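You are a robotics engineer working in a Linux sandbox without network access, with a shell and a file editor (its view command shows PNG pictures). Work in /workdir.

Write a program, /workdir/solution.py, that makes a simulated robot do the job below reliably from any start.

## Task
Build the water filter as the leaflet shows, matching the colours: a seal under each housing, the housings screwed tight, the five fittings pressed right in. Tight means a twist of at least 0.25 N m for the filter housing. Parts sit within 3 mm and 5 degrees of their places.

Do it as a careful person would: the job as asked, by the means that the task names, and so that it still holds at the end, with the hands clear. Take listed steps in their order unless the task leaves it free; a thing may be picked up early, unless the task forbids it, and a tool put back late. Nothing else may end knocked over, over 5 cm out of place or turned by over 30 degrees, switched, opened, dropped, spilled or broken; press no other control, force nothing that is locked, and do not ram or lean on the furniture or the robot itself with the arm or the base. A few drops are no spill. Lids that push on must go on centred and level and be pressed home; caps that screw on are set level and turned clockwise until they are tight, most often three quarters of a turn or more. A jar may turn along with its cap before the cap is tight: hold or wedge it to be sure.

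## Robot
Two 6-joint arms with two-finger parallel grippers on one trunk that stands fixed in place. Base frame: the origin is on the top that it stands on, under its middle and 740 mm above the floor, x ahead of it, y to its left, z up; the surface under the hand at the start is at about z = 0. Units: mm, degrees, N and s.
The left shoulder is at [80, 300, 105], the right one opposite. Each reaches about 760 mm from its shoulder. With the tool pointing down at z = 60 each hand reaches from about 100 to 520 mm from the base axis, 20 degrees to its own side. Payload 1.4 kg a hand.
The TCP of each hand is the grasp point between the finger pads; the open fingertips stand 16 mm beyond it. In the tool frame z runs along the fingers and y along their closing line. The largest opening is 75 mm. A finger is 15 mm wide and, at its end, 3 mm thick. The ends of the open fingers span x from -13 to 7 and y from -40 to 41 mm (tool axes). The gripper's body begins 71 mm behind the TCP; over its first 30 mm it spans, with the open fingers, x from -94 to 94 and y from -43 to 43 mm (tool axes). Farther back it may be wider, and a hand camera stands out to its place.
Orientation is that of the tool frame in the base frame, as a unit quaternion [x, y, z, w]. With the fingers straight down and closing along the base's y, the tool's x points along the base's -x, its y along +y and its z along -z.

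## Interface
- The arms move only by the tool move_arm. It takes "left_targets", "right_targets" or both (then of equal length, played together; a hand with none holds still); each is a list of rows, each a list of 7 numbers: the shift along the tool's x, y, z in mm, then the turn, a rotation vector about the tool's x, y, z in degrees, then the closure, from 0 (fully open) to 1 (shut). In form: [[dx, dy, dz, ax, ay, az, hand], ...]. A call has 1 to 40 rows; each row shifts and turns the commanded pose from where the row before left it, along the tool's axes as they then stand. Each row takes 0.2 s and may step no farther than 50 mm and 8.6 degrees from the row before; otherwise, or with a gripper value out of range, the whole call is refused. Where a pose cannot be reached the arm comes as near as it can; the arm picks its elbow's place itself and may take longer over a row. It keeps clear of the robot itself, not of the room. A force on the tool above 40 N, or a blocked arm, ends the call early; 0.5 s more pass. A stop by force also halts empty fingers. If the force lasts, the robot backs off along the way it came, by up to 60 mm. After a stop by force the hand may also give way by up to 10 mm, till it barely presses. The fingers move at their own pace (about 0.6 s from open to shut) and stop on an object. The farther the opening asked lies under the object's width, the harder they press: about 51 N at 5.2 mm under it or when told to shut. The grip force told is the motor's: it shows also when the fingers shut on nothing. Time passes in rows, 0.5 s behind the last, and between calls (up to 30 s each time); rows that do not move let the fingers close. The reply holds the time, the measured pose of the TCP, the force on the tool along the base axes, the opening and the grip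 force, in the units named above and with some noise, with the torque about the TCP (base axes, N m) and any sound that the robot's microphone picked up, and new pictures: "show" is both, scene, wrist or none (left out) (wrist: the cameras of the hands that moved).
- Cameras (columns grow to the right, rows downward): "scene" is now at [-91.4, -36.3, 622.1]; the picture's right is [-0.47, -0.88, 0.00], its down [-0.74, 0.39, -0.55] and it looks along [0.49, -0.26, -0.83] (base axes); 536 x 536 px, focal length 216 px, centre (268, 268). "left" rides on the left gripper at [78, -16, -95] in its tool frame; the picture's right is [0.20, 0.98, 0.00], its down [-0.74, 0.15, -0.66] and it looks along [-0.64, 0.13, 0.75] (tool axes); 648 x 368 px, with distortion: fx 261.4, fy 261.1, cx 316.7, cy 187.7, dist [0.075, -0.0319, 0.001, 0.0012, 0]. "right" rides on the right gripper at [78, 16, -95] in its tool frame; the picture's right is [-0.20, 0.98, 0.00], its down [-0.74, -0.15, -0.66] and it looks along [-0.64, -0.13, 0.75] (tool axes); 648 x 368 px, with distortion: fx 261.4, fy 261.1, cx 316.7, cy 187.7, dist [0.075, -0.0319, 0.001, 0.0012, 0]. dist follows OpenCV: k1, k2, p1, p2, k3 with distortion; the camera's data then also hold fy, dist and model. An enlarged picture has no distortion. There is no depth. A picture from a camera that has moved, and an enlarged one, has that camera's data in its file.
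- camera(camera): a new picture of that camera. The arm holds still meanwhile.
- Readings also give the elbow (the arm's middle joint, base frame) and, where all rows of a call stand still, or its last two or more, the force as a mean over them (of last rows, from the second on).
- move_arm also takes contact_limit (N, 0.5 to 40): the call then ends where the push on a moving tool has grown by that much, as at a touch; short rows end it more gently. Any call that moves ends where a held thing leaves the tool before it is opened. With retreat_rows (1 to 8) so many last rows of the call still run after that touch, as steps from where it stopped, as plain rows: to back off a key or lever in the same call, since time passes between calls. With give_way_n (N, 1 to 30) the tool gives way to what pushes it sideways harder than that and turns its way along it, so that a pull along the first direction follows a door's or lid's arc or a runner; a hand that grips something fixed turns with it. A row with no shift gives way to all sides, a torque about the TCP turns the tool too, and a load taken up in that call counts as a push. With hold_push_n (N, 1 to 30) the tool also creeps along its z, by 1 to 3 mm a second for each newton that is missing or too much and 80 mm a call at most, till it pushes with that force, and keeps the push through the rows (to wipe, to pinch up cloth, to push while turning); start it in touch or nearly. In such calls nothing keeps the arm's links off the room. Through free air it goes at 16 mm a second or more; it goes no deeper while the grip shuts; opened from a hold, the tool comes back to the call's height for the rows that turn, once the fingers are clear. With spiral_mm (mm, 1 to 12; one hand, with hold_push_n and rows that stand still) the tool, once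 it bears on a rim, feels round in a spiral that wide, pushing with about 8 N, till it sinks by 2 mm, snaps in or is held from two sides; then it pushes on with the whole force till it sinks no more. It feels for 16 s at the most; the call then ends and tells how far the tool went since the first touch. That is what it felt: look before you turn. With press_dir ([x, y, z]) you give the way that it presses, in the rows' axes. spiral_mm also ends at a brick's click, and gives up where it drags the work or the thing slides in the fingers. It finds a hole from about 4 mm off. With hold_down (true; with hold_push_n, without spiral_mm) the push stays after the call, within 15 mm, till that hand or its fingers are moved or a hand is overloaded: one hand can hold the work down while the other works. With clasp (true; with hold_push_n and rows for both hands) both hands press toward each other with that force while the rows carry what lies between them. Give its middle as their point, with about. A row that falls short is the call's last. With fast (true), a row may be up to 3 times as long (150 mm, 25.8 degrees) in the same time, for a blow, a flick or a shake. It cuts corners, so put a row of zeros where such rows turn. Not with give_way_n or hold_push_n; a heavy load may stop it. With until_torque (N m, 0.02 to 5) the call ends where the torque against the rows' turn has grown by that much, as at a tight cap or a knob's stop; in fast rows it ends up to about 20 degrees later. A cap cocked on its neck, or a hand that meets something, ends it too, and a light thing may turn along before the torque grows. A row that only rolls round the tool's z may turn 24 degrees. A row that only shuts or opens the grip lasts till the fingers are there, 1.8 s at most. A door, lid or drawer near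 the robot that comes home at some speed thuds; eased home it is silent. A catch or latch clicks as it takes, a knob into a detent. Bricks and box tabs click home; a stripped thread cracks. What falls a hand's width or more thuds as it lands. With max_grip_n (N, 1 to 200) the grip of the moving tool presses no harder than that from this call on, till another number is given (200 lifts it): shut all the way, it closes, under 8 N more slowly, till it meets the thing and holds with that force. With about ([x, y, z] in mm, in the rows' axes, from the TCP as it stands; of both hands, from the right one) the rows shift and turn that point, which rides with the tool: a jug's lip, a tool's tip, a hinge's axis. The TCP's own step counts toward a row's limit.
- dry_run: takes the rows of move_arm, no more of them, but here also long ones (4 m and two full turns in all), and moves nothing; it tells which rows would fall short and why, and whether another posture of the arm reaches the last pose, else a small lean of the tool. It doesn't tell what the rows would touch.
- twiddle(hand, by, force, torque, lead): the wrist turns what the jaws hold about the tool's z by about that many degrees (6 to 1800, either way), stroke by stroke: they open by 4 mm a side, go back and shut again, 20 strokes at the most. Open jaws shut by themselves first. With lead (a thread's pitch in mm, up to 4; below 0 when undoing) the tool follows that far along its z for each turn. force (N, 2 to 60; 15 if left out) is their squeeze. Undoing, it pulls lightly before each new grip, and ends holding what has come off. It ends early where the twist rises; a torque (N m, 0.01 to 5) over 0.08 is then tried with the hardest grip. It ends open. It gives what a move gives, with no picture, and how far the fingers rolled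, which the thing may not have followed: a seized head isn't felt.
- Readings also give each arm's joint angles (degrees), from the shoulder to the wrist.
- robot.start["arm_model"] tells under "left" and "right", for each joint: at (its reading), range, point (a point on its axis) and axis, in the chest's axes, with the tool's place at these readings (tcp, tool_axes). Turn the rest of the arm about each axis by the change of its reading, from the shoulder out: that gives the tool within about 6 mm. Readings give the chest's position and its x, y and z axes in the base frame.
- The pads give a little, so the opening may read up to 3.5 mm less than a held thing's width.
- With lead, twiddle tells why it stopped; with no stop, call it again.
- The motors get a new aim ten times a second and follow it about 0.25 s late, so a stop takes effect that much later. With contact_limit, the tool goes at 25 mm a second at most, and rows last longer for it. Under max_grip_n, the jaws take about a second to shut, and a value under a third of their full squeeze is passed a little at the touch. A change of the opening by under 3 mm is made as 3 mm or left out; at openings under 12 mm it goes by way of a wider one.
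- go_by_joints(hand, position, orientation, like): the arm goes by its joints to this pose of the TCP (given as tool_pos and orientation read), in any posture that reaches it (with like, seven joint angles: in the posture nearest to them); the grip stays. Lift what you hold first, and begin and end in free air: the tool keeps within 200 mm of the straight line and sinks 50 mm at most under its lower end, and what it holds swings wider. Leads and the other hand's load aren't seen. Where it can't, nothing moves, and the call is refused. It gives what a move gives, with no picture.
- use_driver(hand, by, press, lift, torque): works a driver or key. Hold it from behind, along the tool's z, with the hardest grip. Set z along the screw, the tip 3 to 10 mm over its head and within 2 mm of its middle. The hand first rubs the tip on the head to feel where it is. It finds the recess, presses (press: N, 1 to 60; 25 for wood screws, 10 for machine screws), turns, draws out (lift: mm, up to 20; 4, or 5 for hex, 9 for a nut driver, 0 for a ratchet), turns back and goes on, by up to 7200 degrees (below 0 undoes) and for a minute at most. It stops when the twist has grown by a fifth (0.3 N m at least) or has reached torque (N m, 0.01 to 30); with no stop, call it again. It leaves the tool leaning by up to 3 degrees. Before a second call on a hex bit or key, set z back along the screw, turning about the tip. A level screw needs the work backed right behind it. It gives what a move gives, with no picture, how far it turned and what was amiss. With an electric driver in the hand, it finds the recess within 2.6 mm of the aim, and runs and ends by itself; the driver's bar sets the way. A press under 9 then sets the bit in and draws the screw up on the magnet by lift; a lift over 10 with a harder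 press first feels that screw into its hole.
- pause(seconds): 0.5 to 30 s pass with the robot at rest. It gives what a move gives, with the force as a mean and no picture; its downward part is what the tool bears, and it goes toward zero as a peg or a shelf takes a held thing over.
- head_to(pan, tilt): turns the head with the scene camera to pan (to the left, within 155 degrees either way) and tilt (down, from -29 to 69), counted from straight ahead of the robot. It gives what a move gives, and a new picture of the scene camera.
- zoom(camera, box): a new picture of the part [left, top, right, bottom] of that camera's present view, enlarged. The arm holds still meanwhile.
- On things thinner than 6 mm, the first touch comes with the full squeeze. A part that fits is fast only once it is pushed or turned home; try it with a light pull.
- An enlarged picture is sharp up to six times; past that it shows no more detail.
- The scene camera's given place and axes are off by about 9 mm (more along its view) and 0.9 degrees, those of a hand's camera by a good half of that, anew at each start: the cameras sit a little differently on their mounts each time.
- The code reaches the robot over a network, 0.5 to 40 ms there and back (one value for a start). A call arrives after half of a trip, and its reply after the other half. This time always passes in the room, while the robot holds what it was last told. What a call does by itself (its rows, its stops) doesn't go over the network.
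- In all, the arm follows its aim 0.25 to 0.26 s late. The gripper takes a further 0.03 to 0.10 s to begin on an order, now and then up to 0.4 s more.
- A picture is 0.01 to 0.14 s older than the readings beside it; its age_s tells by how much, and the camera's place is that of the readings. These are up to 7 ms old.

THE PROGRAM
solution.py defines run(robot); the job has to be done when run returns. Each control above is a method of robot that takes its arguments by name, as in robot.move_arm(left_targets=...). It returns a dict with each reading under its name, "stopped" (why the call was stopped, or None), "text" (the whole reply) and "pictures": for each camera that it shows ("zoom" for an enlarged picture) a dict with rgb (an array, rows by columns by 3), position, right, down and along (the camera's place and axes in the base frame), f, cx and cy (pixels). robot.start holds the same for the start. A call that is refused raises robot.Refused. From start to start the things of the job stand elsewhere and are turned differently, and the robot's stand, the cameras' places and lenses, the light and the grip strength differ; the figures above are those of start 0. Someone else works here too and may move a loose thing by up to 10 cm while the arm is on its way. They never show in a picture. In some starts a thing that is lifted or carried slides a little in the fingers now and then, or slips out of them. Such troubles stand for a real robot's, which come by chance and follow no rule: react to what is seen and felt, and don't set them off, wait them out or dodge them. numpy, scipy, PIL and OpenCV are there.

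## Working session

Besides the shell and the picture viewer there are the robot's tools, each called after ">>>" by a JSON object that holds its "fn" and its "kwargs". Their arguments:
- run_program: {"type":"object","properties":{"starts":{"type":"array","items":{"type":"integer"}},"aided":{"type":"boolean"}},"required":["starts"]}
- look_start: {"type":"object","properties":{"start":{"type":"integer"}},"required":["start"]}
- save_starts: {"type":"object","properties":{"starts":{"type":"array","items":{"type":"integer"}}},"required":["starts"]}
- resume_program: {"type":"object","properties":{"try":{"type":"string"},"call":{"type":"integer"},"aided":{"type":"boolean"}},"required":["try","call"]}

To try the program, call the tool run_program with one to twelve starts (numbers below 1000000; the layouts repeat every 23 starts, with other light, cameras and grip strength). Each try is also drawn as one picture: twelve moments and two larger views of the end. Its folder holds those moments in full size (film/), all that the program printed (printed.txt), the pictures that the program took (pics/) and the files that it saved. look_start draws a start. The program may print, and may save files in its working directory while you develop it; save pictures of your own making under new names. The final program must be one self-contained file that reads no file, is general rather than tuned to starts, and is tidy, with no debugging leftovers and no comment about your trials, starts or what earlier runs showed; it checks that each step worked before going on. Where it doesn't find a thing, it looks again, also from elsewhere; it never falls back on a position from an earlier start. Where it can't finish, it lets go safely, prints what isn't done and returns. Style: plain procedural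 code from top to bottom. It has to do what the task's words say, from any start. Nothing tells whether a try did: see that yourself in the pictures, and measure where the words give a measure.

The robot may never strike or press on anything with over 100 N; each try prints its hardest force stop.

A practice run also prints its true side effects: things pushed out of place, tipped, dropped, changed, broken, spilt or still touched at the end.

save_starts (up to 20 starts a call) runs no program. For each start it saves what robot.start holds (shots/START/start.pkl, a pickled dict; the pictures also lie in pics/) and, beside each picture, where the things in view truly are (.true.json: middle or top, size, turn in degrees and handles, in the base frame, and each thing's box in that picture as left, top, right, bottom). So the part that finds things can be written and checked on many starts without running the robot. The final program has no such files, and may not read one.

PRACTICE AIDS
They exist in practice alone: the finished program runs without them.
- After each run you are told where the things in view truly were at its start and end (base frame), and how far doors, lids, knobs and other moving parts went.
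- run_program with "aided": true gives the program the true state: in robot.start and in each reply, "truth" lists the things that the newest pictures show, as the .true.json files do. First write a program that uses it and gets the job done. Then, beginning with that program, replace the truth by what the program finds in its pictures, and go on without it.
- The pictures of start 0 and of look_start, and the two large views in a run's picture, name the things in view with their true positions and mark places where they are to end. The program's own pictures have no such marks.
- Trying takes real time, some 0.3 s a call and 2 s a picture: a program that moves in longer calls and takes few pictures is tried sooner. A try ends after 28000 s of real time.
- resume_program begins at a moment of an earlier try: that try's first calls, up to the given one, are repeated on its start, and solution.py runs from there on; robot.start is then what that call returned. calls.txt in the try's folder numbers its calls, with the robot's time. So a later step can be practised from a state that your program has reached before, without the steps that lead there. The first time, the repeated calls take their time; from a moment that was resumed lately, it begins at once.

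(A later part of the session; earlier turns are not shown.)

```bash
cd /workdir; cat src/e_paths.py src/f_motion.py
```

```text
# ---------------------------------------------------------------- keeping clear

CELL = 4.
CELLS = np.stack(np.meshgrid(np.arange(-100, 800, CELL), np.arange(-900, 800, CELL), 0, indexing='ij'), -1)[:, :, 0]
SWEEP = np.array([400, 400, 350, 250, 200, 130])  # how far the hand goes for each radian of a joint
ROOMY = 26


def other_hand(hand):
    return 'left' if hand == 'right' else 'right'


def obstacles(hand, but=()):
    """The solids that this arm must keep off: the fixtures, the things on the table and the other, parked arm."""
    other = other_hand(hand)
    centres, radii = body_balls(other, PARK, np.r_[hand_balls(other, 75)[-len(PALM):], [(-15, 0, -25, 55)]])
    return (BODY + solids_of('base', now.base) + [(shift(*c), np.array([r])) for c, r in zip(centres, radii)]
            + [solid for thing in now.things if thing.pose is not None and not any(thing is it for it in but)
               for solid in solids_of(thing.kind, thing.pose)])


def gaps(centres, radii, solids):
    """The gap from each ball to the room and the solids; gaps over ROOMY are not told apart."""
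    points, r = centres.reshape(-1, 3), np.resize(radii, centres.shape[:-1]).ravel()
    x, y, z = points.T.copy()
    gap = np.minimum(y - now.wall, ROOMY + r)
    for top, lean, field in now.fields:
        i = np.clip((x - lean * z - CELLS[0, 0, 0]) / CELL + .5, 0, field.shape[0] - 1).astype(int)
        j = np.clip((y - CELLS[0, 0, 1]) / CELL + .5, 0, field.shape[1] - 1).astype(int)
        gap = np.minimum(gap, np.sqrt(field[i, j] ** 2 + np.maximum(z - top, 0) ** 2))
    gap -= r
    low, high = (points - r[:, None]).min(0) - ROOMY, (points + r[:, None]).max(0) + ROOMY
    for T, half in solids:
        extent = abs(T[:3, :3]) @ half[[0, -2 % len(half), -1]]
        if (T[:3, 3] + extent > low).all() and (T[:3, 3] - extent < high).all():
            near = np.nonzero(abs(z - T[2, 3]) - r < extent[2] + ROOMY)[0]
            for k, along in enumerate((x, y)):
                near = near[abs(along[near] - T[k, 3]) - r[near] < extent[k] + ROOMY]
            gap[near] = np.minimum(gap[near], distance((T, half), points[near]) - r[near])
    return gap.reshape(centres.shape[:-1])


def clearance(hand, q, balls, solids):
    """Three columns, for each posture: the gap at the fingertips, the gap elsewhere and the height above the table."""
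    centres, radii = body_balls(hand, q, balls)
    own = np.nonzero((balls[:, 2] < -60) | (np.arange(len(balls)) % 6 == 0))[0]
    shoulder = slice(len(balls), len(balls) + 5)
    apart = size(centres[:, own, None] - centres[:, None, shoulder]) - radii[own, None] - radii[shoulder] - 12
    keep = np.r_[:len(balls), len(balls) + 2:len(radii)]
    gap, tips = gaps(centres[:, keep], radii[keep], solids), np.r_[balls[:, 2] > -25, np.zeros(len(ARM) - 2, bool)]
    return np.c_[gap[:, tips].min(1), np.minimum(gap[:, ~tips].min(1), apart.min((1, 2))), (centres[..., 2] - radii)[:, keep].min(1)]


def between(a, b, step):
    return a + (b - a) * np.linspace(0, 1, 2 + int(size((b - a) * SWEEP) / step))[1:, None]


def way_out(hand, q, balls, solids):
    """Short steps that lead from the posture q back and up, out of a narrow place."""
    path, gap = [q], clearance(hand, q[None], balls, solids)[0, :2].min()
    while gap < ROOMY - 1 and len(path) < 9:
        here = forward(hand, path[-1])
        poses = raised(here, RNG.uniform(0, 9, 80)) @ twist(RNG.normal([0, 0, -5, 0, 0, 0], [4, 3, 5, .015, .04, .015], (80, 6)))
        steps, room = inverse(hand, poses)
        found = clearance(hand, steps, balls, solids).min(1)
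        gain = found + (poses[:, :3, 3] - here[:3, 3]) @ (UP - here[:3, 2]) / 8 + np.minimum(room, 8 * DEG) / DEG
        gain[(room < DEG) | (found < gap - 1)] = -np.inf
        if np.isinf(gain.max()):
            break
        path.append(steps[gain.argmax()])
        gap = found[gain.argmax()]
    return path


def route(hand, start, goal, balls, solids):
    """Postures that lead from start to goal, high and well clear except near the two ends; None if there is no way."""
    leaving, arriving = way_out(hand, start, balls, solids), way_out(hand, goal, balls, solids)
    ends = start, goal = np.array([leaving[-1], arriving[-1]])
    at_ends = clearance(hand, ends, balls, solids)
    for wanted, slope in (((25, 25, 115), (.12, .12, .35)), ((18, 18, 50), (.06, .06, .15)), ((8, 10, 20), (.02, .02, .05))):
        def free(q):
            away = size((q[:, None] - ends) * SWEEP)[..., None]
            need = np.minimum(wanted, (at_ends - 2 + away * slope).min(1))
            reachable = inverse(hand, forward(hand, q))
            return ((clearance(hand, q, balls, solids) >= need).all(1) & (size(reachable[0] - q) < .01)
                    & (reachable[1] > np.minimum(3 * DEG, away.min((1, 2)) / 2000)))

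        share = np.clip(RNG.uniform(-.6, 1.6, (260, 1)), 0, 1)
        nodes, lift = start + share * (goal - start), RNG.random((260, 1))
        nodes += lift * ((PARK - nodes) * [0, 1, 1, 1, .3, 0] + RNG.normal(0, .3, nodes.shape) * RNG.random((260, 1)))
        nodes = np.r_[ends, nodes[free(nodes)]]
        lengths, checked = size((nodes[:, None] - nodes) * SWEEP) + 25, set()
        doubt = np.maximum(150 - clearance(hand, nodes, balls, solids)[:, 2], 0) / 2
        for _ in range(200):
            cost, before = dijkstra(lengths + doubt, indices=1, return_predecessors=True)
            if np.isinf(cost[0]):
                break
            chain = [0]
            while chain[-1] != 1:
                chain.append(before[chain[-1]])
            for a, b in zip(chain, chain[1:]):
                if (a, b) not in checked and not free(between(nodes[a], nodes[b], 14)).all():
                    lengths[a, b] = lengths[b, a] = np.inf
                    doubt[[a, b]] += 80
                    break
                checked.add((a, b))
            else:
                return np.array(leaving[1:] + list(nodes[chain[1:-1]]) + arriving[::-1])
    return None


def viewpoints(hand, spot, near, far, steep, gap):
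    """Postures from which the hand's camera sees a spot from above, between two distances, with a gap all round."""
    count = 6000
    around, tilt = RNG.uniform(0, 2 * np.pi, count), np.arccos(RNG.uniform(np.cos(steep), 1, count))
    camera = (shift(*spot) @ turn(2, around) @ turn(1, np.pi - tilt) @ shift(0, 0, -RNG.uniform(near, far, count))
              @ turn(2, RNG.uniform(0, 2 * np.pi, count)) @ turn(0, RNG.uniform(-.25, -.08, count)))
    q, room = inverse(hand, camera @ inv(now.arms[hand].eye))
    q = q[room > 8 * DEG][:400]
    if len(q):
        balls = carried(hand) + [0, 0, 0, max(gap - 20, 0)]
        q = q[clearance(hand, q, balls, obstacles(hand)).min(1) > min(gap, 20)]
    return q


# ---------------------------------------------------------------- moving the soft arms

FRICTION = np.radians([.3, .6, .5, .65, .45, .4])  # how far each joint stays behind its aim
STIFFNESS = np.array([80, 80, 80, 10, 10, 10.])  # N m for each radian
# How the true joints differ from their readings: offset, bending under load and play; then the camera's own error.
MODEL = np.r_[np.zeros(6), np.radians([0, .06, .08, .45, .7, .7, -.1, -.05, 0, 0, -.04, -.04]), np.zeros(6)]
MODEL_SPREAD = np.r_[np.radians([2] * 6 + [.01, .08, .1, .3, .3, .4] + [.08] * 6), 3, 3, 3, np.radians([.4] * 3)]


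def pose_of(reply, hand):
    T = shift(*reply[hand + '_tool_pos'])
    T[:3, :3] = Rotation.from_quat(reply[hand + '_orientation']).as_matrix()
    return T


def misreading(hand, q, way, model):
    return model[..., :6] + model[..., 6:12] * gravity_load(hand, q) + model[..., 12:18] * way


def spring(hand, q, point):
    """How far each joint's aim has to lie beyond q for each newton of downward push at a point."""
    return -jacobian(hand, q, point)[..., 2] / STIFFNESS


def take_readings(reply):
    for hand, arm in now.arms.items():
        if hand + '_tool_pos' in reply:
            read = inverse(hand, pose_of(reply, hand))[0]
            arm.went = np.where(abs(read - arm.read) > .2 * DEG, arm.way, arm.went)
            arm.read, arm.q = read, read + misreading(hand, read, arm.went, arm.model)
            arm.tool, arm.opening = forward(hand, arm.q), reply[hand + '_opening']
            arm.force, arm.torque = np.array(reply[hand + '_ft_force']), np.array(reply[hand + '_wrist_torque'])


def order(name, **args):
    reply = getattr(now.robot, name)(**args)
    now.log.append((name, args, {k: v for k, v in reply.items() if k != 'pictures'}))  #dbg
    take_readings(reply)
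    return reply


def wake(robot):
    vars(now).update(robot=robot, arms={}, things=[], hints=[], fields=[], wall=-900, stale=False)
    now.log, now.notes = [], []  #dbg
    for hand in SIDE:
        T = pose_of(robot.start, hand)
        pictures = robot.start['pictures']
        raw = pictures[hand] if hand in pictures else robot.camera(camera=hand)['pictures'][hand]
        q, eye = inverse(hand, T)[0], inv(T) @ camera_pose(raw)
        now.arms[hand] = SimpleNamespace(read=q, aim=q, sag=np.zeros(6), way=np.zeros(6), went=np.zeros(6), closure=0.,
                                         model=MODEL, told_eye=eye, eye=eye, held=None, in_hand=None, lost=False)
    take_readings(robot.start)


def rows_for(hand, aims, pace):
    """Rows that take the commanded pose through the aims, about pace mm at a time, starting and ending gently."""
    fine = [now.arms[hand].aim]
    for aim in aims:
        fine += list(between(fine[-1], aim, pace))
    fine = np.array(fine)
    steps = np.unique(np.r_[np.arange(len(fine)), np.array([.35, len(fine) - 1.35])[:2 * (pace > 15)]])
    poses = forward(hand, np.stack([np.interp(steps, np.arange(len(fine)), joint) for joint in fine.T], -1))
    rows = []
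    for a, b in zip(poses, poses[1:]):
        step = untwist(inv(a) @ b)
        count = int(max(size(step[:3]) / 48, size(step[3:]) / (8.3 * DEG))) + 1
        for k in range(count):
            rows.append([*step[:3] @ twist(step * k / count)[:3, :3] / count, *step[3:] / DEG / count])
    return rows


def send(hand, rows, **options):
    """Plays rows and gives the reply. After a stop the commanded poses are no longer known and are taken from the readings."""
    closure = now.arms[hand].closure
    for k in range(0, len(rows), 40):
        reply = order('move_arm', **{hand + '_targets': [[*map(float, row), closure] for row in rows[k:k + 40]]}, **options)
        if reply['stopped'] or 'out of reach' in reply['text']:
            print('STOP', len(now.log), reply['text'][-400:-150] if not reply['stopped'] else '', now.arms[hand].force, (now.arms[hand].aim - now.arms[hand].read) / DEG)  #dbg
            for arm in now.arms.values():
                arm.aim, arm.lost = arm.read, True
            require(False, f"the {hand} arm was {(reply['stopped'] or 'out of reach').split(';')[0]}")
    return reply


def resync(hand):
    """Gives the arm, in free air, a commanded pose that is known exactly."""
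    arm = now.arms[hand]
    T = forward(hand, arm.read)
    try:
        order('go_by_joints', hand=hand, position=T[:3, 3].tolist(), orientation=Rotation.from_matrix(T[:3, :3]).as_quat().tolist())
    except now.robot.Refused:
        return
    arm.aim, arm.sag, arm.lost = inverse(hand, T)[0], np.zeros(6), False


def drive(hand, postures, pace=40, press=0, still=1, **options):
    """Takes the true arm through the postures, with its sag and friction allowed for, pushing down with press newtons."""
    arm, aims = now.arms[hand], []
    point = (0, 0, 12) if arm.held is None else arm.in_hand[:3, 3]
    for before, q, force in zip([arm.q, *postures], postures, np.broadcast_to(press, len(postures))):
        arm.way = np.where(abs(q - before) > .12 * DEG, np.sign(q - before), arm.way)
        push = force * spring(hand, q, apply(forward(hand, q), point))
        aim = q - misreading(hand, q, arm.way, arm.model) + arm.sag + FRICTION * arm.way + push
        aims.append(np.clip(aim, LOW - DEG, HIGH + DEG))
    rows = rows_for(hand, aims, pace) + [[0] * 6] * still
    arm.aim = aims[-1]
    return send(hand, rows, **options)


def short_of(hand, goal):
    return size(now.arms[hand].tool[:3, 3] - goal[:3, 3])


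def learn_sag(hand, q, gain):
    """Adds what the arm is short of q to its allowance for sag; False where it is held up by something."""
    arm = now.arms[hand]
    free = short_of(hand, forward(hand, q)) < 9 and size(arm.force) < 9
    if free:
        arm.sag = np.clip(arm.sag + gain * (q - arm.q), -1.2 * DEG, 1.2 * DEG)
    return free


def pinpoint(hand, goal, onward, point, tolerance):
    """Brings a point of the tool closely to its place, with each joint last moving as it will on the way onward."""
    arm = now.arms[hand]
    q, further = inverse(hand, np.array([goal, onward]))[0]
    way = np.where(abs(further - q) > .15 * DEG, np.sign(further - q), np.where(arm.way, arm.way, 1))
    run_up = q - way * np.radians([.8, .8, .8, 1.2, 1.2, 1.2]) - (further - q) * 6 / size(onward[:3, 3] - goal[:3, 3])
    for _ in range(4):
        drive(hand, [run_up, (run_up + q) / 2, q], 9, still=2)
        miss = size((apply(arm.tool, point) - apply(goal, point)) * [1, 1, .4])
        if not learn_sag(hand, q, .7) or miss < tolerance:
            break


def line(hand, goal):
    """The postures along a straight move of the tool."""
    start = now.arms[hand].tool
    move = untwist(inv(start) @ goal)
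    count = int(max(size(move[:3]), size(move[3:]) * 200) / 6) + 1
    q, room = inverse(hand, start @ twist(np.linspace(0, 1, count + 1)[1:, None] * move))
    require(room.min() > -4 * DEG, 'a place is out of reach')
    return q


def carried(hand):
    """The balls of the hand as it is now, with points on what it holds."""
    arm = now.arms[hand]
    balls = hand_balls(hand, max(arm.opening, 75 * (1 - arm.closure)))
    if arm.held is None:
        return balls
    points = apply(arm.in_hand, SHAPES[arm.held.kind]['dots'])
    return np.r_[balls, np.c_[points, np.ones(len(points))]]


def grip(hand, opening, force=200):
    now.arms[hand].closure = float(np.clip(1 - opening / 75, 0, 1))
    send(hand, [[0] * 6], max_grip_n=force)


def withdraw(hand):
    """Goes gently back and up till the hand is in free air."""
    arm = now.arms[hand]
    path = way_out(hand, arm.q, carried(hand), obstacles(hand))
    if len(path) > 1:
        drive(hand, path[1:], 12)
    if arm.lost:
        resync(hand)


def travel(hand, goal, opening=None):
    """Goes to a posture round all obstacles, with the other arm parked; the fingers change their opening once they are clear."""
    arm = now.arms[hand]
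    if goal is not PARK:
        park(other_hand(hand))
    reopen = opening is not None and abs(opening - 75 * (1 - arm.closure)) > 2
    if arm.lost or reopen:
        withdraw(hand)
    if reopen:
        grip(hand, opening)
    arm.sag = arm.sag / 2
    path = route(hand, arm.q, goal, carried(hand), obstacles(hand))
    require(path is not None, 'there is no clear way')
    drive(hand, path)
    arm.lost = short_of(hand, forward(hand, goal)) > 14
    print('  travel', len(now.log), f'{short_of(hand, forward(hand, goal)):.1f}', arm.force) if short_of(hand, forward(hand, goal)) > 7 else 0  #dbg
    require(not arm.lost, f'the {hand} hand did not get to its place')


def park(hand):
    if size(now.arms[hand].q - PARK) > .15:
        travel(hand, PARK)


def look(hand):
    """A picture from the hand's camera, with the fingers entered as hiding what lies behind them."""
    arm = now.arms[hand]
    raw = order('camera', camera=hand)['pictures'][hand]
    p = picture(raw)
    p['pose'] = arm.tool @ arm.eye
    faces = apply(inv(arm.eye), hand_faces(arm.opening))
    p['screens'].append(screen(p, faces))
    for uv in pixel(p, faces[faces[..., 2].min(1) > 5]):
        cv2.fillConvexPoly(p['known'], np.round(uv).astype(np.int32), 1)
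    p['known'] &= p['label'] == COLOURS.index('black')
    now.notes.append(('look', hand, len(now.log), p['pose'], arm.eye, arm.opening, arm.held and arm.held.kind, arm.in_hand, dict(raw, rgb=0)))  #dbg
    return p
```

```bash
cd /workdir; cat src/g_survey.py src/h_calibrate.py src/i_grasps.py
```

```text
# ---------------------------------------------------------------- surveying the table

WANTED = {'rack': 1, 'board': 1, 'seal': 3, 'yellow': 1, 'orange': 1, 'housing': 3, 'black': 1,
          'knob': 1, 'bung': 1, 'elbow': 1, 'gauge': 1, 'spout': 1}
SURE = .52
DECK_FACES = block((-135, -68, 0), (135, 68, DECK - 1), 'white')[0]


def things_of(*kinds):
    return [thing for thing in now.things if thing.kind in kinds]


def missing():
    return [kind for kind, count in WANTED.items() if len(things_of(kind)) < count]


def middle(thing):
    return apply(thing.pose, SHAPES[thing.kind]['centre'])


def account_for(p, kind, T):
    """Enters a thing into a picture, as something that is explained and that hides what lies behind it."""
    faces = apply(inv(p['pose']) @ T, SHAPES[kind]['faces'])
    p['screens'].append(screen(p, faces))
    if kind == 'base':
        p['screens'].append(screen(p, apply(inv(p['pose']) @ T, DECK_FACES)))
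    if kind not in ('rack', 'board'):
        for uv in pixel(p, faces[faces[..., 2].min(1) > 15]):
            cv2.fillConvexPoly(p['known'], np.round(uv).astype(np.int32), 1)


def mask_robot(p):
    """Marks where the robot is in a scene picture, and its black and white parts as explained."""
    for hand, arm in now.arms.items():
        centres, radii = body_balls(hand, arm.q, hand_balls(hand, 75))
        cover(p, centres, radii + 3, p['shadow'])
    cover_solids(p, FIXTURES, 3, p['shadow'])
    p['known'] |= p['shadow'] * np.isin(p['label'], (COLOURS.index('black'), COLOURS.index('white')))


def plausible(kind, T, but=None):
    """Whether a thing can lie like this: in the room, on something and inside nothing."""
    dots, centre = apply(T, SHAPES[kind]['dots']), apply(T, SHAPES[kind]['centre'])
    others = [thing for thing in now.things if thing is not but and thing.pose is not None]
    solids = FIXTURES + solids_of('base', now.base) + [solid for it in others for solid in solids_of(it.kind, it.pose)]
    gap = np.min([distance(solid, np.r_[[centre], dots]) for solid in solids], 0)
    i, j = np.clip((centre - CELLS[0, 0])[:2] // CELL, 0, np.array(CELLS.shape[:2]) - 1).astype(int)
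    return (centre[0] > 0 and centre[1] > now.wall and all(field[i, j] > 0 for _, _, field in now.fields[:1])
            and gap[0] > 0 and min(dots[:, 2].min(), gap.min()) < 6
            and all(size(centre - middle(it)) > 45 for it in others if it.kind == kind))


def candidates(kind, p, near, within):
    """Likely poses of a thing with their scores, for one height of what it lies on after the other."""
    if kind == 'spout':
        yield [settle(kind, rack.pose @ shift(*RACK_HOLES[0][:2], 8.5) @ turn(2, yaw * DEG) @ turn(0, 3 * DEG), p,
                      [6, 4, 2.5, 1.5], (1.5, 1.5, 1, 2, 2, 8)) for rack in things_of('rack') for yaw in range(0, 360, 15)]
    for floor in {'seal': (16, 0, DECK), 'rack': (0,), 'board': (0,)}.get(kind, (0, 27)):
        found = detect(kind, p, near, within, floor, 5 + 5 * WANTED[kind], 1 if floor < 20 else 5)
        yield found + [settle(kind, T @ turn(2, np.pi), p, [5, 3, 2]) for _, T in found[:kind == 'rack']]


def find_things(p, near, within):
    """Adds the missing things that the picture shows, and notes where it shows something like them."""
    for kind in missing():
        for fits in candidates(kind, p, near, within):
            for score, T in sorted(fits, key=lambda fit: -fit[0]):
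                if kind in missing() and score > .3 and plausible(kind, T):
                    print('  found', kind, f'{score:.2f}', apply(T, SHAPES[kind]['centre']), T[:3, 2]) if score > SURE else 0  #dbg
                    if score > SURE:
                        now.things.append(SimpleNamespace(kind=kind, pose=T, seat=None, trouble=dict.fromkeys(SIDE, 0)))
                        account_for(p, kind, T)
                    else:
                        now.hints.append((kind, apply(T, SHAPES[kind]['centre']), 25))
            if kind not in missing():
                break


def disc(radius):
    return cv2.getStructuringElement(cv2.MORPH_ELLIPSE, (2 * radius + 1, 2 * radius + 1))


def map_room(p):
    """Maps the wall on the right, the leaflets and the low clutter, and notes what the robot hides."""
    def seen_at(mask, z):
        uv = pixel(p, apply(inv(p['pose']), CELLS + [0, 0, z]))
        return labels(dict(mask=mask.astype(np.uint8)), uv, 'mask')

    def field(cells):
        return cv2.distanceTransform(1 - cells.astype(np.uint8), cv2.DIST_L2, 5).clip(0, 999) * CELL

    explained = p['shadow'].copy()
    cover_solids(p, solids_of('base', now.base) + [s for t in now.things for s in solids_of(t.kind, t.pose)], 9, explained)
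    table = np.isin(p['label'], (COLOURS.index('table'), COLOURS.index('clear')))
    white = cv2.morphologyEx(seen_at((p['label'] == COLOURS.index('white')) > explained, 0), cv2.MORPH_OPEN, disc(1))
    _, groups, stats, _ = cv2.connectedComponentsWithStats(cv2.morphologyEx(white, cv2.MORPH_CLOSE, disc(2)))
    tall = (groups > 0) & (stats[groups, 4] * CELL ** 2 > 3e4) & (CELLS[..., 0] > 150)
    free = cv2.morphologyEx(seen_at(table, 0), cv2.MORPH_OPEN, disc(2))
    _, groups, stats, _ = cv2.connectedComponentsWithStats(free)
    rows = ((groups > 0) & (stats[groups, 4] * CELL ** 2 > 1e4))[(CELLS[:, 0, 0] > 150) & (CELLS[:, 0, 0] < 650)]
    now.wall = np.quantile(CELLS[0, rows.argmax(1), 1], .25)
    sheets = cv2.morphologyEx(np.uint8(tall & (CELLS[..., 1] > now.wall + 40)), cv2.MORPH_CLOSE, disc(10))
    count, groups = cv2.connectedComponents(sheets)
    tall = CELLS[..., 0] > 740
    for i, j in (np.nonzero(groups == k) for k in range(1, count)):
        tall[i.min():, j[(i + .7 * j).argmin()]:j[(i - .7 * j).argmin()] + 1] = True
    other = ~table > explained
    low = seen_at(other, 0) & (field(tall | sheets) > 12) & (CELLS[..., 1] > now.wall + 20) & (CELLS[..., 0] > 100)
    low = cv2.morphologyEx(np.uint8(low), cv2.MORPH_OPEN, disc(1))
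    other = cv2.morphologyEx(np.uint8(~table), cv2.MORPH_CLOSE, disc(int(p['f'] / 90)))
    now.fields = [(450, .6, field(tall))]
    for top in (25, 50, 85):
        now.fields.append((top, 0, field(low)))
        low = low & seen_at(other, top) & seen_at(other, top - 12)
    now.unseen = seen_at(explained, 10)


def mosaic():
    """The table as the scene camera sees it, put together from pictures enlarged four times."""
    raw = order('camera', camera='scene')['pictures']['scene']
    whole, side = picture(raw), len(raw['rgb'])
    corners = [(20, 330, 0), (20, -680, 0), (680, 420, 0), (680, -680, 0), (560, 0, 130), (300, 420, 0)]
    uv = pixel(whole, apply(inv(whole['pose']), corners))
    counts = np.minimum(np.ceil(np.ptp(uv, axis=0) / (side // 4) - .15), 4).astype(int)
    left, top = np.clip((uv.min(0) + uv.max(0) - counts * (side // 4)) / 2, 0, side - counts * (side // 4)).astype(int).tolist()
    rgb = np.zeros((counts[1] * side, counts[0] * side, 3), np.uint8)
    for i, j in np.ndindex(*counts):
        u, v = left + i * (side // 4), top + j * (side // 4)
        tile = order('zoom', camera='scene', box=[u, v, u + side // 4, v + side // 4])['pictures']['zoom']['rgb']
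        gain = raw['rgb'][v:v + side // 4, u:u + side // 4].mean((0, 1)) / tile.mean((0, 1))
        rgb[j * side:(j + 1) * side, i * side:(i + 1) * side] = np.clip(cv2.resize(tile, (side, side)) * gain, 0, 255)
    return picture(dict(raw, rgb=rgb, f=raw['f'] * 4, cx=(raw['cx'] - left) * 4, cy=(raw['cy'] - top) * 4))


def survey():
    """Raises the arms out of the view, finds the base and the things round it and maps the room."""
    for hand in SIDE:
        resync(hand)
        drive(hand, [PARK])
    for pan, tilt in ((-15, 56), (-30, 50), (0, 62)):
        order('head_to', pan=pan, tilt=tilt)
        scene = mosaic()
        found = detect('base', scene, np.array([280, -150]), 500, loose=6)
        if found and found[0][0] > SURE:
            now.base = levelled(found[0][1])
            scene['pose'] = now.base @ inv(found[0][1]) @ scene['pose']
            mask_robot(scene)
            account_for(scene, 'base', now.base)
            find_things(scene, now.base[:3, 3], 520)
            map_room(scene)
            now.scene = scene
            return
    require(False, 'the filter base is not to be seen')


# ---------------------------------------------------------------- finding out where the hands truly are

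def sight_base(p, unsure):
    """The base's pose in a hand picture, in the camera's frame, with its score and information."""
    m, view = SHAPES['base'], inv(p['pose'])
    spread = np.array([3, 3, 3, .6, .6, .6]) * unsure
    T, score, info = track(m, view @ now.base, p, [8, 5, 3, 2, 1.2], belief(now.base, m['centre'], spread))
    if score < .5:
        guesses = [S for _, S in detect('base', p, apply(now.base, m['anchor']), 130, loose=8)[:1]]
        for S in guesses + [now.base @ turn(2, a) @ shift(13, 0, 0) @ turn(2, -a) for a in np.arange(7) * 2 * np.pi / 7]:
            again = track(m, view @ S, p, [9, 5, 3, 2, 1.2], belief(S, m['centre'], spread * [9, 9, 1, 1, 1, 9]))
            if again[1] > score + .05:
                T, score, info = again
    now.notes.append(('fit', len(now.log), 'base', T, score))  #dbg
    return T, score, info


def fit_arms(sightings, first):
    """Fits the models of both arms and the base's place to all sightings of the base."""
    spread = np.r_[MODEL_SPREAD, MODEL_SPREAD, 12, 12, .5, .001, .001, 1.2 * DEG]

    def misses(x):
        v, out = x * spread, [x]
        for k, hand in enumerate(SIDE):
            if sightings[hand]:
                read, way, seen, weight = (np.array(column) for column in zip(*sightings[hand]))
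                model = MODEL + v[..., None, 24 * k:24 * k + 24]
                camera = forward(hand, read + misreading(hand, read, way, model)) @ now.arms[hand].told_eye @ twist(model[..., 18:])
                miss = untwist(inv(camera @ seen) @ first @ twist(v[..., None, 48:]))
                out.append((weight @ miss[..., None]).reshape(x.shape[:-1] + (-1,)))
        return np.concatenate(out, -1)

    fit = least_squares(misses, np.zeros(54), lambda x: (misses(x + 1e-4 * np.eye(54)) - misses(x)).T / 1e-4,
                        loss='soft_l1', f_scale=2, max_nfev=25)
    v = fit.x * spread
    now.base = levelled(first @ twist(v[48:]))
    for k, (hand, arm) in enumerate(now.arms.items()):
        arm.model = MODEL + v[24 * k:24 * k + 24]
        arm.eye = arm.told_eye @ twist(arm.model[18:])
        arm.q = arm.read + misreading(hand, arm.read, arm.went, arm.model)
        arm.tool = forward(hand, arm.q)
    now.notes.append(('arms', fit.cost, v, fit.fun[54:]))  #dbg


def calibrate():
    """Looks at the base from many postures of each arm; what the scene camera placed follows the base's correction."""
    sightings, first = {hand: [] for hand in SIDE}, now.base
    for hand, arm in now.arms.items():
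        for far in (270, 380, 520):
            choice = viewpoints(hand, apply(now.base, (0, 0, 40)), far - 110, far, 50 * DEG, 60)
            if len(choice) > 40:
                break
        visited = [np.median(choice, 0)] if len(choice) else []
        while len(visited) <= min(12, len(choice)) and len(sightings[hand]) < 8:
            apart = np.min([size((choice - q) * [3, 1.5, 1.5, 1, 1, .7]) for q in visited], 0)
            visited.append(choice[apart.argmin() if len(visited) == 1 else (apart - .25 * size(choice - arm.q)).argmax()])
            if attempt(travel, hand, visited[-1]):
                T, score, info = sight_base(look(hand), 6 if len(sightings[hand]) < 3 else 2)
                if score > .5:
                    doubt = 2 * np.linalg.inv(info + 1e-6 * np.eye(6)) + np.diag([.5] * 3 + [.1 * DEG] * 3) ** 2
                    sightings[hand].append((arm.read, arm.went, T, np.linalg.cholesky(np.linalg.inv(doubt)).T))
                    fit_arms(sightings, first)
        arm.usable = len(sightings[hand]) >= 4
        print('calibrated', hand, len(now.log), len(sightings[hand]), len(visited) - 1, [n[1] for n in now.notes if n[0] == 'arms'][-1:])  #dbg
    correction = now.base @ inv(first)
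    now.scene['pose'] = correction @ now.scene['pose']
    for thing in now.things:
        thing.pose = correction @ thing.pose
    map_room(now.scene)


# ---------------------------------------------------------------- choosing how to hold a thing

SPINS = turn(2, np.arange(24) * 15 * DEG)
LIFT = 25
RELAY_COST = 4
TIGHTEST = np.array([-4, -2, -9, 3])  # the least gaps, and room at the joints, that are considered at all


def own_gap(kind, tools, opening):
    balls = hand_balls('right', opening)
    centres = balls[:, :3] @ np.swapaxes(tools[..., :3, :3], -1, -2) + tools[..., None, :3, 3]
    return np.min([(distance(solid, centres) - balls[:, 3]).min(-1) for solid in SHAPES[kind]['solids']], 0)


def ways_off(kind, G, width, opening, cost):
    """A grip with each way in which the hand can come off the thing: straight back, or sideways if that is shorter."""
    found, steps = [], np.arange(20, 105, 5)[:, None]
    for way in ((0, 0, -1), (-.94, 0, -.34), (.94, 0, -.34)):
        clear = own_gap(kind, G @ shift(*(steps * way).T), width / 2) > 3
        far = steps[clear.argmax() if clear.any() else -1] + 8
        if not found or far < size(found[0].back) - 10 and own_gap(kind, G @ shift(*far * way / 2), opening) > 3:
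            found.append(SimpleNamespace(tool=G, width=width, opening=opening, cost=cost + .5 * bool(found), back=far * way, odd=False))
        if size(found[0].back) < 55:
            break
    return found


def all_grasps(kind, grips):
    return np.array([grasp for G, width, opening, cost in grips if kind == 'seal' or own_gap(kind, G, min(opening + 3, 75)) > 3.5
                     for grasp in ways_off(kind, G, width, opening, cost)])


GRASPS = {kind: all_grasps(kind, m['grips']) for kind, m in SHAPES.items() if m['grips']}


def hands():
    return [hand for hand, arm in now.arms.items() if arm.usable]


def lowest(tools, balls):
    return (tools[..., 2, :3] @ balls[:, :3].T + tools[..., 2, 3:] - balls[:, 3]).min(-1)


def rate(hand, tools, backs, balls, rise, solids, slack=0):
    """What it costs to have the tool at these poses, to rise from there and to back off; inf where it cannot.

    With slack, poses that fail by less than that many mm or degrees get a cost too.
    """
    cost, ok = np.full(len(tools), np.inf), np.nonzero(lowest(tools, balls) > .5)[0]
    if len(ok):
        ok = ok[inverse(hand, tools[ok])[1] > (3 - slack) * DEG]
    if not len(ok):
        return cost
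    tools, backs = tools[ok], backs[ok]
    poses = [tools] + [tools @ shift(*backs.T * part) for part in (1, .5) if backs.any()]
    q, room = inverse(hand, np.stack(poses + [raised(tools, rise / part) for part in (1, 2) if rise > 50 * (part - 1)]))
    gap = np.c_[np.full((len(ok), 3), 99.), room.min(0) / DEG]
    for postures in q:
        left = (gap > TIGHTEST - slack).all(1)
        if left.any():
            gap[left, :3] = np.minimum(gap[left, :3], clearance(hand, postures[left], balls, solids))
    view = np.arcsin(tools[:, 2, :3] @ unit(now.arms[hand].eye[:3, 3])) / DEG
    tips, rest, _, room = gap.T
    short = np.c_[(9 - tips) / 4, (1 - tips) * 1.5, (18 - rest) / 5, 4 - rest, (14 - room) / 8, 4 - room, (36 - view) / 20]
    cost[ok] = np.where((gap > TIGHTEST - slack).all(1), (np.maximum(short, 0) ** 2).sum(1), np.inf)
    return cost


def rate_holds(hand, thing, poses, grasps, rise, spare=99):
    """The cost of holding a thing at each of the poses by each of the grasps (the last axis)."""
    cost, solids = np.full(poses.shape[:-2] + (len(grasps),), np.inf), obstacles(hand, [thing])
    openings = np.array([min(grasp.width + spare, grasp.opening) for grasp in grasps])
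    for opening in np.unique(openings):
        some, balls = np.nonzero(openings == opening)[0], hand_balls(hand, opening)
        tools = poses[..., None, :, :] @ np.array([grasps[k].tool for k in some])
        backs = np.resize([grasps[k].back for k in some], tools.shape[:-2] + (3,))
        balls = balls[balls[:, 2] < -8] if thing.kind == 'seal' else balls
        cost[..., some] = rate(hand, tools.reshape(-1, 4, 4), backs.reshape(-1, 3), balls, rise, solids).reshape(tools.shape[:-2])
    return cost


def spun(kind, poses):
    """The poses, each turned about the thing's axis in all the ways that make no difference."""
    return poses[..., None, :, :] @ (SPINS if SHAPES[kind]['round'] else SPINS[:1])


def rate_picks(hand, thing, poses, grasps):
    return rate_holds(hand, thing, spun(thing.kind, poses), grasps, LIFT) + [grasp.cost for grasp in grasps]


def rate_pushes(hand, poses, grasps):
    """The cost of pushing hard on a thing at each of the poses by each of the grasps; over 20 where the arm would refuse."""
    q = inverse(hand, poses[..., None, :, :] @ np.array([grasp.tool for grasp in grasps]))[0]
    beyond = 36 * spring(hand, q, poses[..., None, :3, 3])
    centres, radii = body_balls(hand, q + beyond, hand_balls(hand, 30)[-len(PALM):])
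    gap = np.min([np.delete(distance(solid, centres) - radii, len(PALM) + np.arange(3), -1).min(-1) for solid in BODY], 0)
    refused = (gap < 8) | (inverse(hand, forward(hand, q + beyond))[1] < 0)
    return (size(beyond[..., 3:]) / (14 * DEG)) ** 2 + 20 * refused


def rate_seats(hand, thing, seat, grasps):
    """The cost of each spin (rows) and grasp at the seat; a thing that is not round has to be turned right afterwards."""
    m, poses = SHAPES[thing.kind], raised(now.base @ seat.pose, seat.short) @ SPINS
    cost = rate_holds(hand, thing, poses, grasps, seat.rise - seat.short, 9)
    if thing.kind in SOCKETS:
        cost += np.minimum(rate_pushes(hand, poses, grasps) / 2, 3)
    if not m['round']:
        top = m['dots'][m['dots'][:, 2] > 24]
        gap = gaps(np.swapaxes(poses[:, :3, :3] @ top.T, 1, 2) + poses[:, None, :3, 3], np.ones(len(top)), obstacles(hand, [thing]))
        angle = abs(untwist(SPINS)[:, 5])
        cost += np.where(gap.min(1) > 6, 2.5 * (angle > 0) + angle, np.inf)[:, None]
    return cost


def cheapest(cost, count):
    order = np.argsort(cost)[:count]
    return order[np.isfinite(cost[order])]


def straddled(m, local, margin):
    """The leftmost and rightmost of a thing's points that lie between the fingers, taken as larger by a margin."""
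    points = m['fine'] @ np.swapaxes(local[:, :3, :3], 1, 2) + local[:, None, :3, 3]
    x, y, z = np.moveaxis(points, -1, 0)
    inside = (x < 7 + margin) & (x > np.interp(z, FINGER_Z, FINGER_BACK) - margin) & (z < 16 + margin)
    weights = [np.exp(np.where(inside, side * y, -99) / .7) for side in (-1, 1)]
    return [(weight[..., None] * points).sum(1) / weight.sum(1)[:, None] for weight in weights]


def odd_grasps(hand, thing):
    """Grasps at any angle, on any part of a fitting, that get it out of a narrow place; found by trying and improving."""
    m, solids, back = SHAPES[thing.kind], obstacles(hand, [thing]), np.array([0, 0, -40])
    reach = np.array([16, 16, 6, np.pi, 40 * DEG, 65 * DEG, 5, 4])
    tries = RNG.uniform(-1, 1, (6000, 8)) * reach
    for spread in (.16, .12, .08, .06, .04, .03, .02, 0):
        yaw, roll, pitch, spare, aside = tries[:, 3:].T
        tools = (shift(*(apply(thing.pose, m['anchor']) + tries[:, :3]).T) @ turn(2, yaw) @ turn(0, roll)
                 @ turn(1, np.pi + pitch) @ shift(0, 0, -11))
        left, right = (end[:, 1] for end in straddled(m, inv(tools) @ thing.pose, 2))
        tools, openings = tools @ shift(0, (left + right) / 2 + aside, 0), np.clip((right - left + 14 + spare) // 3 * 3, 15, 75)
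        cost = np.zeros(len(tries))
        for opening in np.unique(openings):
            some, balls = openings == opening, hand_balls(hand, opening)
            tools[some] = raised(tools[some], np.maximum(1 - lowest(tools[some], balls), 0))
            cost[some] = rate(hand, tools[some], np.resize(back, (some.sum(), 3)), balls, LIFT, solids, 400 * max(spread - .03, 0))
        (left, right), (one, other) = (straddled(m, inv(tools) @ thing.pose, margin) for margin in (2, -3))
        width, own = other[:, 1] - one[:, 1], 4
        for fault in (np.maximum(6 - openings / 2 - left[:, 1], 0) / 2, np.maximum(6 - openings / 2 + right[:, 1], 0) / 2,
                      (right[:, 1] - left[:, 1] - width) / 1.5, size((other - one)[:, ::2]) / np.maximum(width, .1) / .2,
                      (one + other)[:, 1] / 6, np.maximum(8 - width, 0)):
            own = own + fault ** 2
        best = cheapest(cost + own, 24)
        if not len(best):
            return []
        tries = np.r_[tries[best], tries[best].repeat(25, 0) + RNG.normal(0, spread, (25 * len(best), 8)) * [20, 20, 12, 2, 1, 1.5, 10, 8]]
    return [SimpleNamespace(tool=inv(thing.pose) @ tools[k], width=width[k], opening=openings[k], cost=own[k], back=back, odd=True)
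            for k in best[:4]]


def free_places(thing, rest, count):
    """Poses in which a thing can rest like this on the table, with room all round."""
    m, poses = SHAPES[thing.kind], turn(2, RNG.uniform(0, 2 * np.pi, 12 * count)) @ rest
    poses[:, :2, 3] += RNG.uniform((110, -560), (560, 240), (12 * count, 2)) - poses[:, :2, :3] @ m['centre']
    dots = np.swapaxes(poses[:, :3, :3] @ m['dots'].T, 1, 2) + poses[:, None, :3, 3]
    return poses[gaps(dots, np.full(len(m['dots']), 6.), obstacles('right', [thing])).min(1) > ROOMY - 1][:count]


def plan_relay(thing, seat, options, enough, rests):
    """Of options (hand, grasps, their costs): the best way to lay a thing down where it can be taken to its seat."""
    grasps, best = GRASPS[thing.kind], None
    seats = {hand: rate_seats(hand, thing, seat, grasps).min(0) for hand in hands()}
    for batch in range(12):
        rest = rests[batch % len(rests)]
        above = [lowest(spun(thing.kind, rest) @ grasp.tool, hand_balls('right', grasp.opening)).max() > .5 for grasp in grasps]
        places = free_places(thing, rest, 70)
        there = [rate_holds(hand, thing, spun(thing.kind, raised(places, 2)), held, LIFT, 9) + cost for hand, held, cost in options]
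        ok = cheapest(np.min([cost.min((1, 2)) for cost in there], 0), 40)
        onward = np.full(len(ok), 40.) + abs(places[ok, 1, 3] - now.base[1, 3]) / 50
        for hand, at_seat in seats.items():
            some = cheapest(np.where(above, at_seat + [grasp.cost for grasp in grasps] + 2 * RNG.random(len(grasps)), np.inf), 16)
            if len(some) and len(ok):
                cost = rate_picks(hand, thing, places[ok], grasps[some]) + at_seat[some]
                onward = np.minimum(onward, cost.min((1, 2)))
        for (hand, held, _), cost in zip(options, there):
            total = cost[ok] + onward[:, None, None] + RELAY_COST + 3 * (thing.kind in SOCKETS and rest[2, 2] > .9)
            if total.min(initial=np.inf) < (best.cost if best else np.inf):
                k, spin, g = np.unravel_index(total.argmin(), total.shape)
                best = SimpleNamespace(cost=total.min(), thing=thing, hand=hand, grasp=held[g], place=spun(thing.kind, places[ok[k]])[spin])
        if best and batch and best.cost < enough + min(cost.min() for cost in seats.values()) + batch / 2:
            break
    return best


def plan_fetch(things, seat):
    """The best thing, hand and grasp for a seat, going there at once or by way of a place on the table."""
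    grasps, plans, options = GRASPS[things[0].kind], [], {}
    seats = {hand: rate_seats(hand, things[0], seat, grasps).min(0) for hand in hands()}
    for k, thing in enumerate(things):
        picks = {hand: rate_picks(hand, thing, thing.pose, grasps).min(0) + thing.trouble[hand] for hand in hands()}
        cramped = thing.kind in SOCKETS and thing.kind != 'spout' and min(cost.min() for cost in picks.values()) > 9
        for hand, cost in picks.items():
            plans += [SimpleNamespace(cost=(cost + seats[hand])[g], thing=thing, hand=hand, grasp=grasps[g], place=None)
                      for g in cheapest(cost + seats[hand], 1)]
            some = np.r_[grasps[cheapest(cost + RNG.random(len(cost)), 14)], odd_grasps(hand, thing) if cramped else []]
            if len(some):
                options.setdefault(k, []).append((hand, some, rate_picks(hand, thing, thing.pose, some).min(0) + thing.trouble[hand]))
    for k, choice in options.items():
        least = min(cost.min() for _, _, cost in choice) + RELAY_COST + 2
        if all(plan.cost > least + min(cost.min() for cost in seats.values()) for plan in plans):
            plans += filter(None, [plan_relay(things[k], seat, choice, least, SHAPES[things[k].kind]['rests'][:2])])
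    return min(plans, key=lambda plan: plan.cost, default=None)
```

```bash
cd /workdir; cat src/j_search.py src/k_handling.py
```

```text
# ---------------------------------------------------------------- finding things again

def sight_held(hand, p):
    """Finds the held thing in its hand's picture, where it may have slid, and tells whether it is still there."""
    arm = now.arms[hand]
    kind, view = arm.held.kind, inv(arm.eye)
    m, small = SHAPES[kind], kind in SOCKETS and kind != 'spout'
    spread = (3, 3, 2, 8, 8, 8) if kind == 'seal' else (2, 1, 2, 1.5, 1.5, 2) if small else (3, 1, 3, 2, 6, 2)
    prior = belief(arm.in_hand, m['centre'], spread, m['round'])
    fits = [track(m, view @ arm.in_hand, p, [6, 4, 2.5, 1.5, 1][small:], prior)]
    if fits[0][1] < (.36 if small else .55):
        for slide in RNG.normal(0, [5, 0, 5, 0, 12 * DEG, 0], (12, 6)):
            T, score, _ = track(m, view @ twist(slide) @ arm.in_hand, p, [5, 3, 2, 1], prior)
            fits.append((T, score - (.2 if small else .08)))
    T, score = max(fits, key=lambda fit: fit[1])[:2]
    print('  held', len(now.log), f'{score:.2f}', untwist(arm.eye @ T @ inv(arm.in_hand))[:3], f'{angle_between((arm.eye @ T)[:3, 2], arm.in_hand[:3, 2]) / DEG:.1f}', arm.opening)  #dbg
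    now.notes.append(('fit', len(now.log), kind, T, score))  #dbg
    if arm.opening > 3 and score > .28:
        arm.in_hand = arm.eye @ T
    return arm.opening > 3


def move_base(T):
    for thing in now.things:
        if thing.seat:
            thing.pose = T @ inv(now.base) @ thing.pose
    now.base = T


def forget(thing, spot):
    now.things = [it for it in now.things if it is not thing]
    now.hints.append((thing.kind, spot, 110))
    now.stale = True


def review(p, but=None):
    """Notices tall loose things that are no longer where they were."""
    for thing in things_of('housing', *NECKS):
        if thing is not but and not thing.seat and thing.pose is not None:
            shown, share = agreement(p, thing.kind, thing.pose)
            print('  review', len(now.log), thing.kind, middle(thing), f'{shown:.2f} {share:.2f}') if shown > .6 and share < .45 else 0  #dbg
            if shown > .6 and share < .2:
                forget(thing, middle(thing))


def observe(hand, but=None):
    """A hand picture with all that is known entered in it, but for one thing; 'base' is the base's pose as it shows it."""
    arm, p = now.arms[hand], look(hand)
    if arm.held:
        p['held'] = sight_held(hand, p)
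        account_for(p, arm.held.kind, arm.tool @ arm.in_hand)
    for thing in now.things:
        if thing is not but and thing.pose is not None:
            account_for(p, thing.kind, thing.pose)
    T, score, info = sight_base(p, 1)
    p['base'], p['base seen'] = p['pose'] @ T if score > .35 else now.base, score > .35
    moved = untwist(inv(now.base) @ p['base'])
    if score > .5 and (size(moved[:2]) > 4 or abs(moved[5]) > 1.5 * DEG) and size(p['base'][:3, 3] - p['pose'][:3, 3]) < 330:
        print('  BASE MOVED', len(now.log), f'{score:.2f}', moved * [1, 1, 1, 57, 57, 57])  #dbg
        move_base(levelled(p['base']))
    account_for(p, 'base', p['base'])
    p['base score'] = score  #dbg
    review(p, but)
    return p


def resight(p, thing):
    """Finds a loose thing again in a picture, where it was or near there; tells whether it did."""
    def merit(score, T):
        return score + .3 * (agreement(p, kind, T)[1] - .5) * (kind != 'spout')

    kind = thing.kind
    score, T = settle(kind, thing.pose, p, [10, 6, 4, 2.5, 1.5, 1], (20, 20, 1.5, 2, 2, 90))
    score = merit(score, T)
    for fits in candidates(kind, p, middle(thing), 130):
        for other, S in fits:
            apart = size(apply(S, SHAPES[kind]['centre']) - middle(thing))
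            if other > .25 and (apart < 40 or score < .4) and merit(other, S) - .05 > score and plausible(kind, S, thing):
                score, T = merit(other, S) - .05, S
        if score > SURE + .1:
            break
    print('  seen', len(now.log), kind, f'{score:.2f} {agreement(p, kind, T)[1]:.2f}', apply(T, SHAPES[kind]['centre']), apply(T, SHAPES[kind]['centre']) - middle(thing), T[:3, 2])  #dbg
    now.notes.append(('fit', len(now.log), kind, inv(p['pose']) @ T, score))  #dbg
    if score > .4:
        thing.pose = T
    else:
        forget(thing, middle(thing))
    return score > .4


def overview(p):
    """Enters the robot and all that is known into a scene picture."""
    p['pose'] = now.scene['pose']
    mask_robot(p)
    account_for(p, 'base', now.base)
    for thing in now.things:
        account_for(p, thing.kind, thing.pose)
    return p


def rescan():
    """Parks the arms and goes over the table again with the scene camera."""
    for hand in SIDE:
        park(hand)
    find_things(overview(mosaic()), now.base[:3, 3], 520)
    now.stale = False


def in_sight(camera, spots, tops):
    """How well a hand's camera at this pose shows each of the spots, given the heights of what stands on the table."""
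    x, y, z = apply(inv(camera), spots).T
    shown = (abs(x) < z) & (y > -.6 * z) & (y < .25 * z)
    for height in (20, 28, 45, 70, 100, 135):
        point = spots + (camera[:3, 3] - spots) * (height - spots[:, 2:]) / (camera[2, 3] - spots[:, 2:])
        i, j = np.clip((point - CELLS[0, 0])[:, :2] / CELL + .5, 0, np.array(tops.shape) - 1).astype(int).T
        shown &= tops[i, j] < height
    return shown * np.clip((480 - size(spots - camera[:3, 3])) / 240, 0, 1)


def search(views):
    """Looks for the missing things with the hands' cameras, where they are likeliest to be."""
    tops, solids = np.zeros(CELLS.shape[:2]), obstacles('right')
    for height in (4, 20, 28, 45, 70, 100, 135):
        tops[np.min([distance(solid, CELLS + [0, 0, height]) for solid in solids], 0) < 0] = height
    x, y = CELLS[..., 0], CELLS[..., 1]
    spaced = (x % 20 == 0) & (y % 20 == 0) & (x > 20) & (y > now.wall) & (y < 300) & (now.fields[0][2] > 0) & (tops < 40)
    spots = CELLS[spaced] + (tops[spaced, None] + 8) * UP
    usual, left = (.06 + now.unseen[spaced] + (now.fields[1][2][spaced] < 9)) * (tops[spaced] == 0) + .02, np.ones(len(spots))
    for _ in range(views):
        if not missing():
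            break
        hope = left * (usual + sum(np.exp(-(size(spots - spot) / radius) ** 2) * 3000 / radius ** 1.7
                                   for kind, spot, radius in now.hints if kind in missing()))
        options = [(hand, q, in_sight(forward(hand, q) @ now.arms[hand].eye, spots, tops))
                   for spot in RNG.choice(spots, 5, p=hope / hope.sum()) for hand in hands()
                   for q in viewpoints(hand, spot, 170, 340, 55 * DEG, 45)[:25]]
        if options:
            hand, q, shown = max(options, key=lambda option: option[2] @ hope)
            left *= 1 - .85 * shown
            print('  search', len(now.log), hand, missing(), (shown * hope) @ spots / (shown @ hope), f'{shown @ hope:.0f} of {hope.sum():.0f}')  #dbg
            if attempt(travel, hand, q):
                find_things(observe(hand), forward(hand, q)[:3, 3], 420)
    now.hints = [hint for hint in now.hints if hint[0] in missing()]
    map_room(now.scene)


# ---------------------------------------------------------------- picking things up and laying them down

GRIP_FORCE = {'seal': 14, 'yellow': 30, 'black': 30, 'orange': 30, 'housing': 40}


def reach(plan):
    """Brings the open hand in front of the thing and looks at it from there; gives the tool's pose for the grip, if that still suits."""
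    hand, thing, grasp = plan.hand, plan.thing, plan.grasp
    cost = rate_picks(hand, thing, thing.pose, [grasp])[:, 0]
    tool = spun(thing.kind, thing.pose)[cost.argmin()] @ grasp.tool
    travel(hand, inverse(hand, tool @ shift(*grasp.back))[0], grasp.opening)
    if not resight(observe(hand, thing), thing) or now.stale:
        return None
    tools = spun(thing.kind, thing.pose) @ grasp.tool
    change = untwist(inv(tool) @ tools)
    again = rate_picks(hand, thing, thing.pose, [grasp])[:, 0]
    again[(size(change[:, :3]) > 12) | (size(change[:, 3:]) > 20 * DEG)] = np.inf
    return tools[again.argmin()] if again.min() < 1.3 * cost.min() + 4 else None


def pick(plan, tool):
    """Grips the thing, lifts it and checks that it came along."""
    hand, thing, grasp = plan.hand, plan.thing, plan.grasp
    arm = now.arms[hand]
    thing.trouble[hand] += 2
    pinpoint(hand, tool @ shift(*grasp.back * .8), tool, (0, 0, 0), 1.5)
    drive(hand, line(hand, tool), 8, still=2)
    if short_of(hand, tool) > 2.8 and learn_sag(hand, inverse(hand, tool)[0], .6):
        drive(hand, line(hand, tool), 8, still=2)
    print('  at', len(now.log), (inv(tool) @ arm.tool)[:3, 3], arm.force)  #dbg
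    if short_of(hand, tool) > 7:
        print(f'Something is in the way to the {thing.kind}')
    else:
        if thing.kind == 'seal':
            drive(hand, line(hand, raised(tool, -2.5)), 5, press=3.5, still=2)
        grip(hand, 0, GRIP_FORCE.get(thing.kind, 55))
    print('  grip', len(now.log), arm.opening, grasp.width, (inv(tool) @ arm.tool)[:3, 3], arm.force)  #dbg
    if arm.closure < 1 or arm.opening < 3 or abs(arm.opening - grasp.width) > 7 and not grasp.odd:
        grip(hand, grasp.opening)
        drive(hand, line(hand, tool @ shift(*grasp.back)), 12)
        require(False, f'the fingers missed the {thing.kind}')
    in_hand = twist(untwist(inv(arm.tool) @ tool) * [1, 0, 1, 0, 1, 0]) @ inv(grasp.tool)
    arm.held, arm.in_hand, arm.grasp, arm.doubts = thing, in_hand, grasp, 2 * grasp.odd
    source, thing.pose = thing.pose, None
    drive(hand, line(hand, raised(tool, LIFT)), 10)
    p = observe(hand)
    if not p['held']:
        arm.held, thing.pose = None, source
        resight(observe(hand, thing), thing)
        require(False, f'the {thing.kind} did not come along')
    thing.trouble[hand] -= 2


def check_hold(hand, p):
    """Notices a thing that has left the fingers."""
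    arm = now.arms[hand]
    thing = arm.held
    if not p['held']:
        forget(thing, arm.tool[:3, 3] * [1, 1, 0])
        arm.held = None
        require(False, f'the {thing.kind} has slipped out')


def present_grasp(hand):
    arm = now.arms[hand]
    return SimpleNamespace(**dict(vars(arm.grasp), tool=inv(arm.in_hand), width=max(arm.opening, 4.7)))


def let_go(hand):
    """Opens the fingers and backs off."""
    arm = now.arms[hand]
    thing = arm.held
    thing.pose, arm.held = arm.tool @ arm.in_hand, None
    grip(hand, min(max(arm.opening + 11, 16), 75))
    drive(hand, line(hand, arm.tool @ shift(*arm.grasp.back)), 10)
    return thing


def lay_down(hand, seat):
    """Lays the held thing where it can be gripped anew for its seat; failing that, as it hangs from the fingers."""
    arm = now.arms[hand]
    m, options = SHAPES[arm.held.kind], [(hand, [present_grasp(hand)], np.zeros(1))]
    down = turn(1, np.pi)
    hanging = raised(down, 3 - lowest(down, carried(hand) + [0, 0, 0, 1])) @ arm.in_hand
    plan = (plan_relay(arm.held, seat, options, RELAY_COST + 2, m['rests'][:2])
            or plan_relay(arm.held, seat, options, 50, [hanging]))
    require(plan, f'there is no room to lay the {arm.held.kind} down')
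    print('  LAY', len(now.log), f'{plan.cost:.1f}', plan.place[:3, 3], plan.place[:3, 2])  #dbg
    travel(hand, inverse(hand, raised(plan.place, LIFT) @ inv(arm.in_hand))[0])
    check_hold(hand, observe(hand))
    tool = plan.place @ inv(arm.in_hand)
    drive(hand, line(hand, raised(tool, -1.5 - np.clip(lowest(tool, carried(hand)), -8, 8))), 7, still=2)
    thing = let_go(hand)
    thing.pose = plan.place
    resight(observe(hand, thing), thing)


def fetch(kind, seat):
    """Picks up a loose thing of this kind, the one that is easiest to bring to the seat; gives the plan for it."""
    for _ in range(6):
        review(overview(picture(order('camera', camera='scene')['pictures']['scene'])))
        if now.stale:
            rescan()
            search(3)
        if all(thing.seat for thing in things_of(kind)):
            search(12)
        loose = [thing for thing in things_of(kind) if not thing.seat]
        require(loose, f'no {kind} is to be found')
        plan = plan_fetch(loose, seat)
        require(plan, f'the {kind} cannot be reached')
        print('PLAN', len(now.log), kind, f'{plan.cost:.1f}', plan.hand, middle(plan.thing), 'relay' * (plan.place is not None), 'odd' * plan.grasp.odd, inv(plan.grasp.tool)[:3, 2], inv(plan.grasp.tool)[:3, 3], plan.grasp.back)  #dbg
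        tool = reach(plan)
        if tool is not None:
            pick(plan, tool)
            return plan
    require(False, f'the {kind} does not keep still')
```

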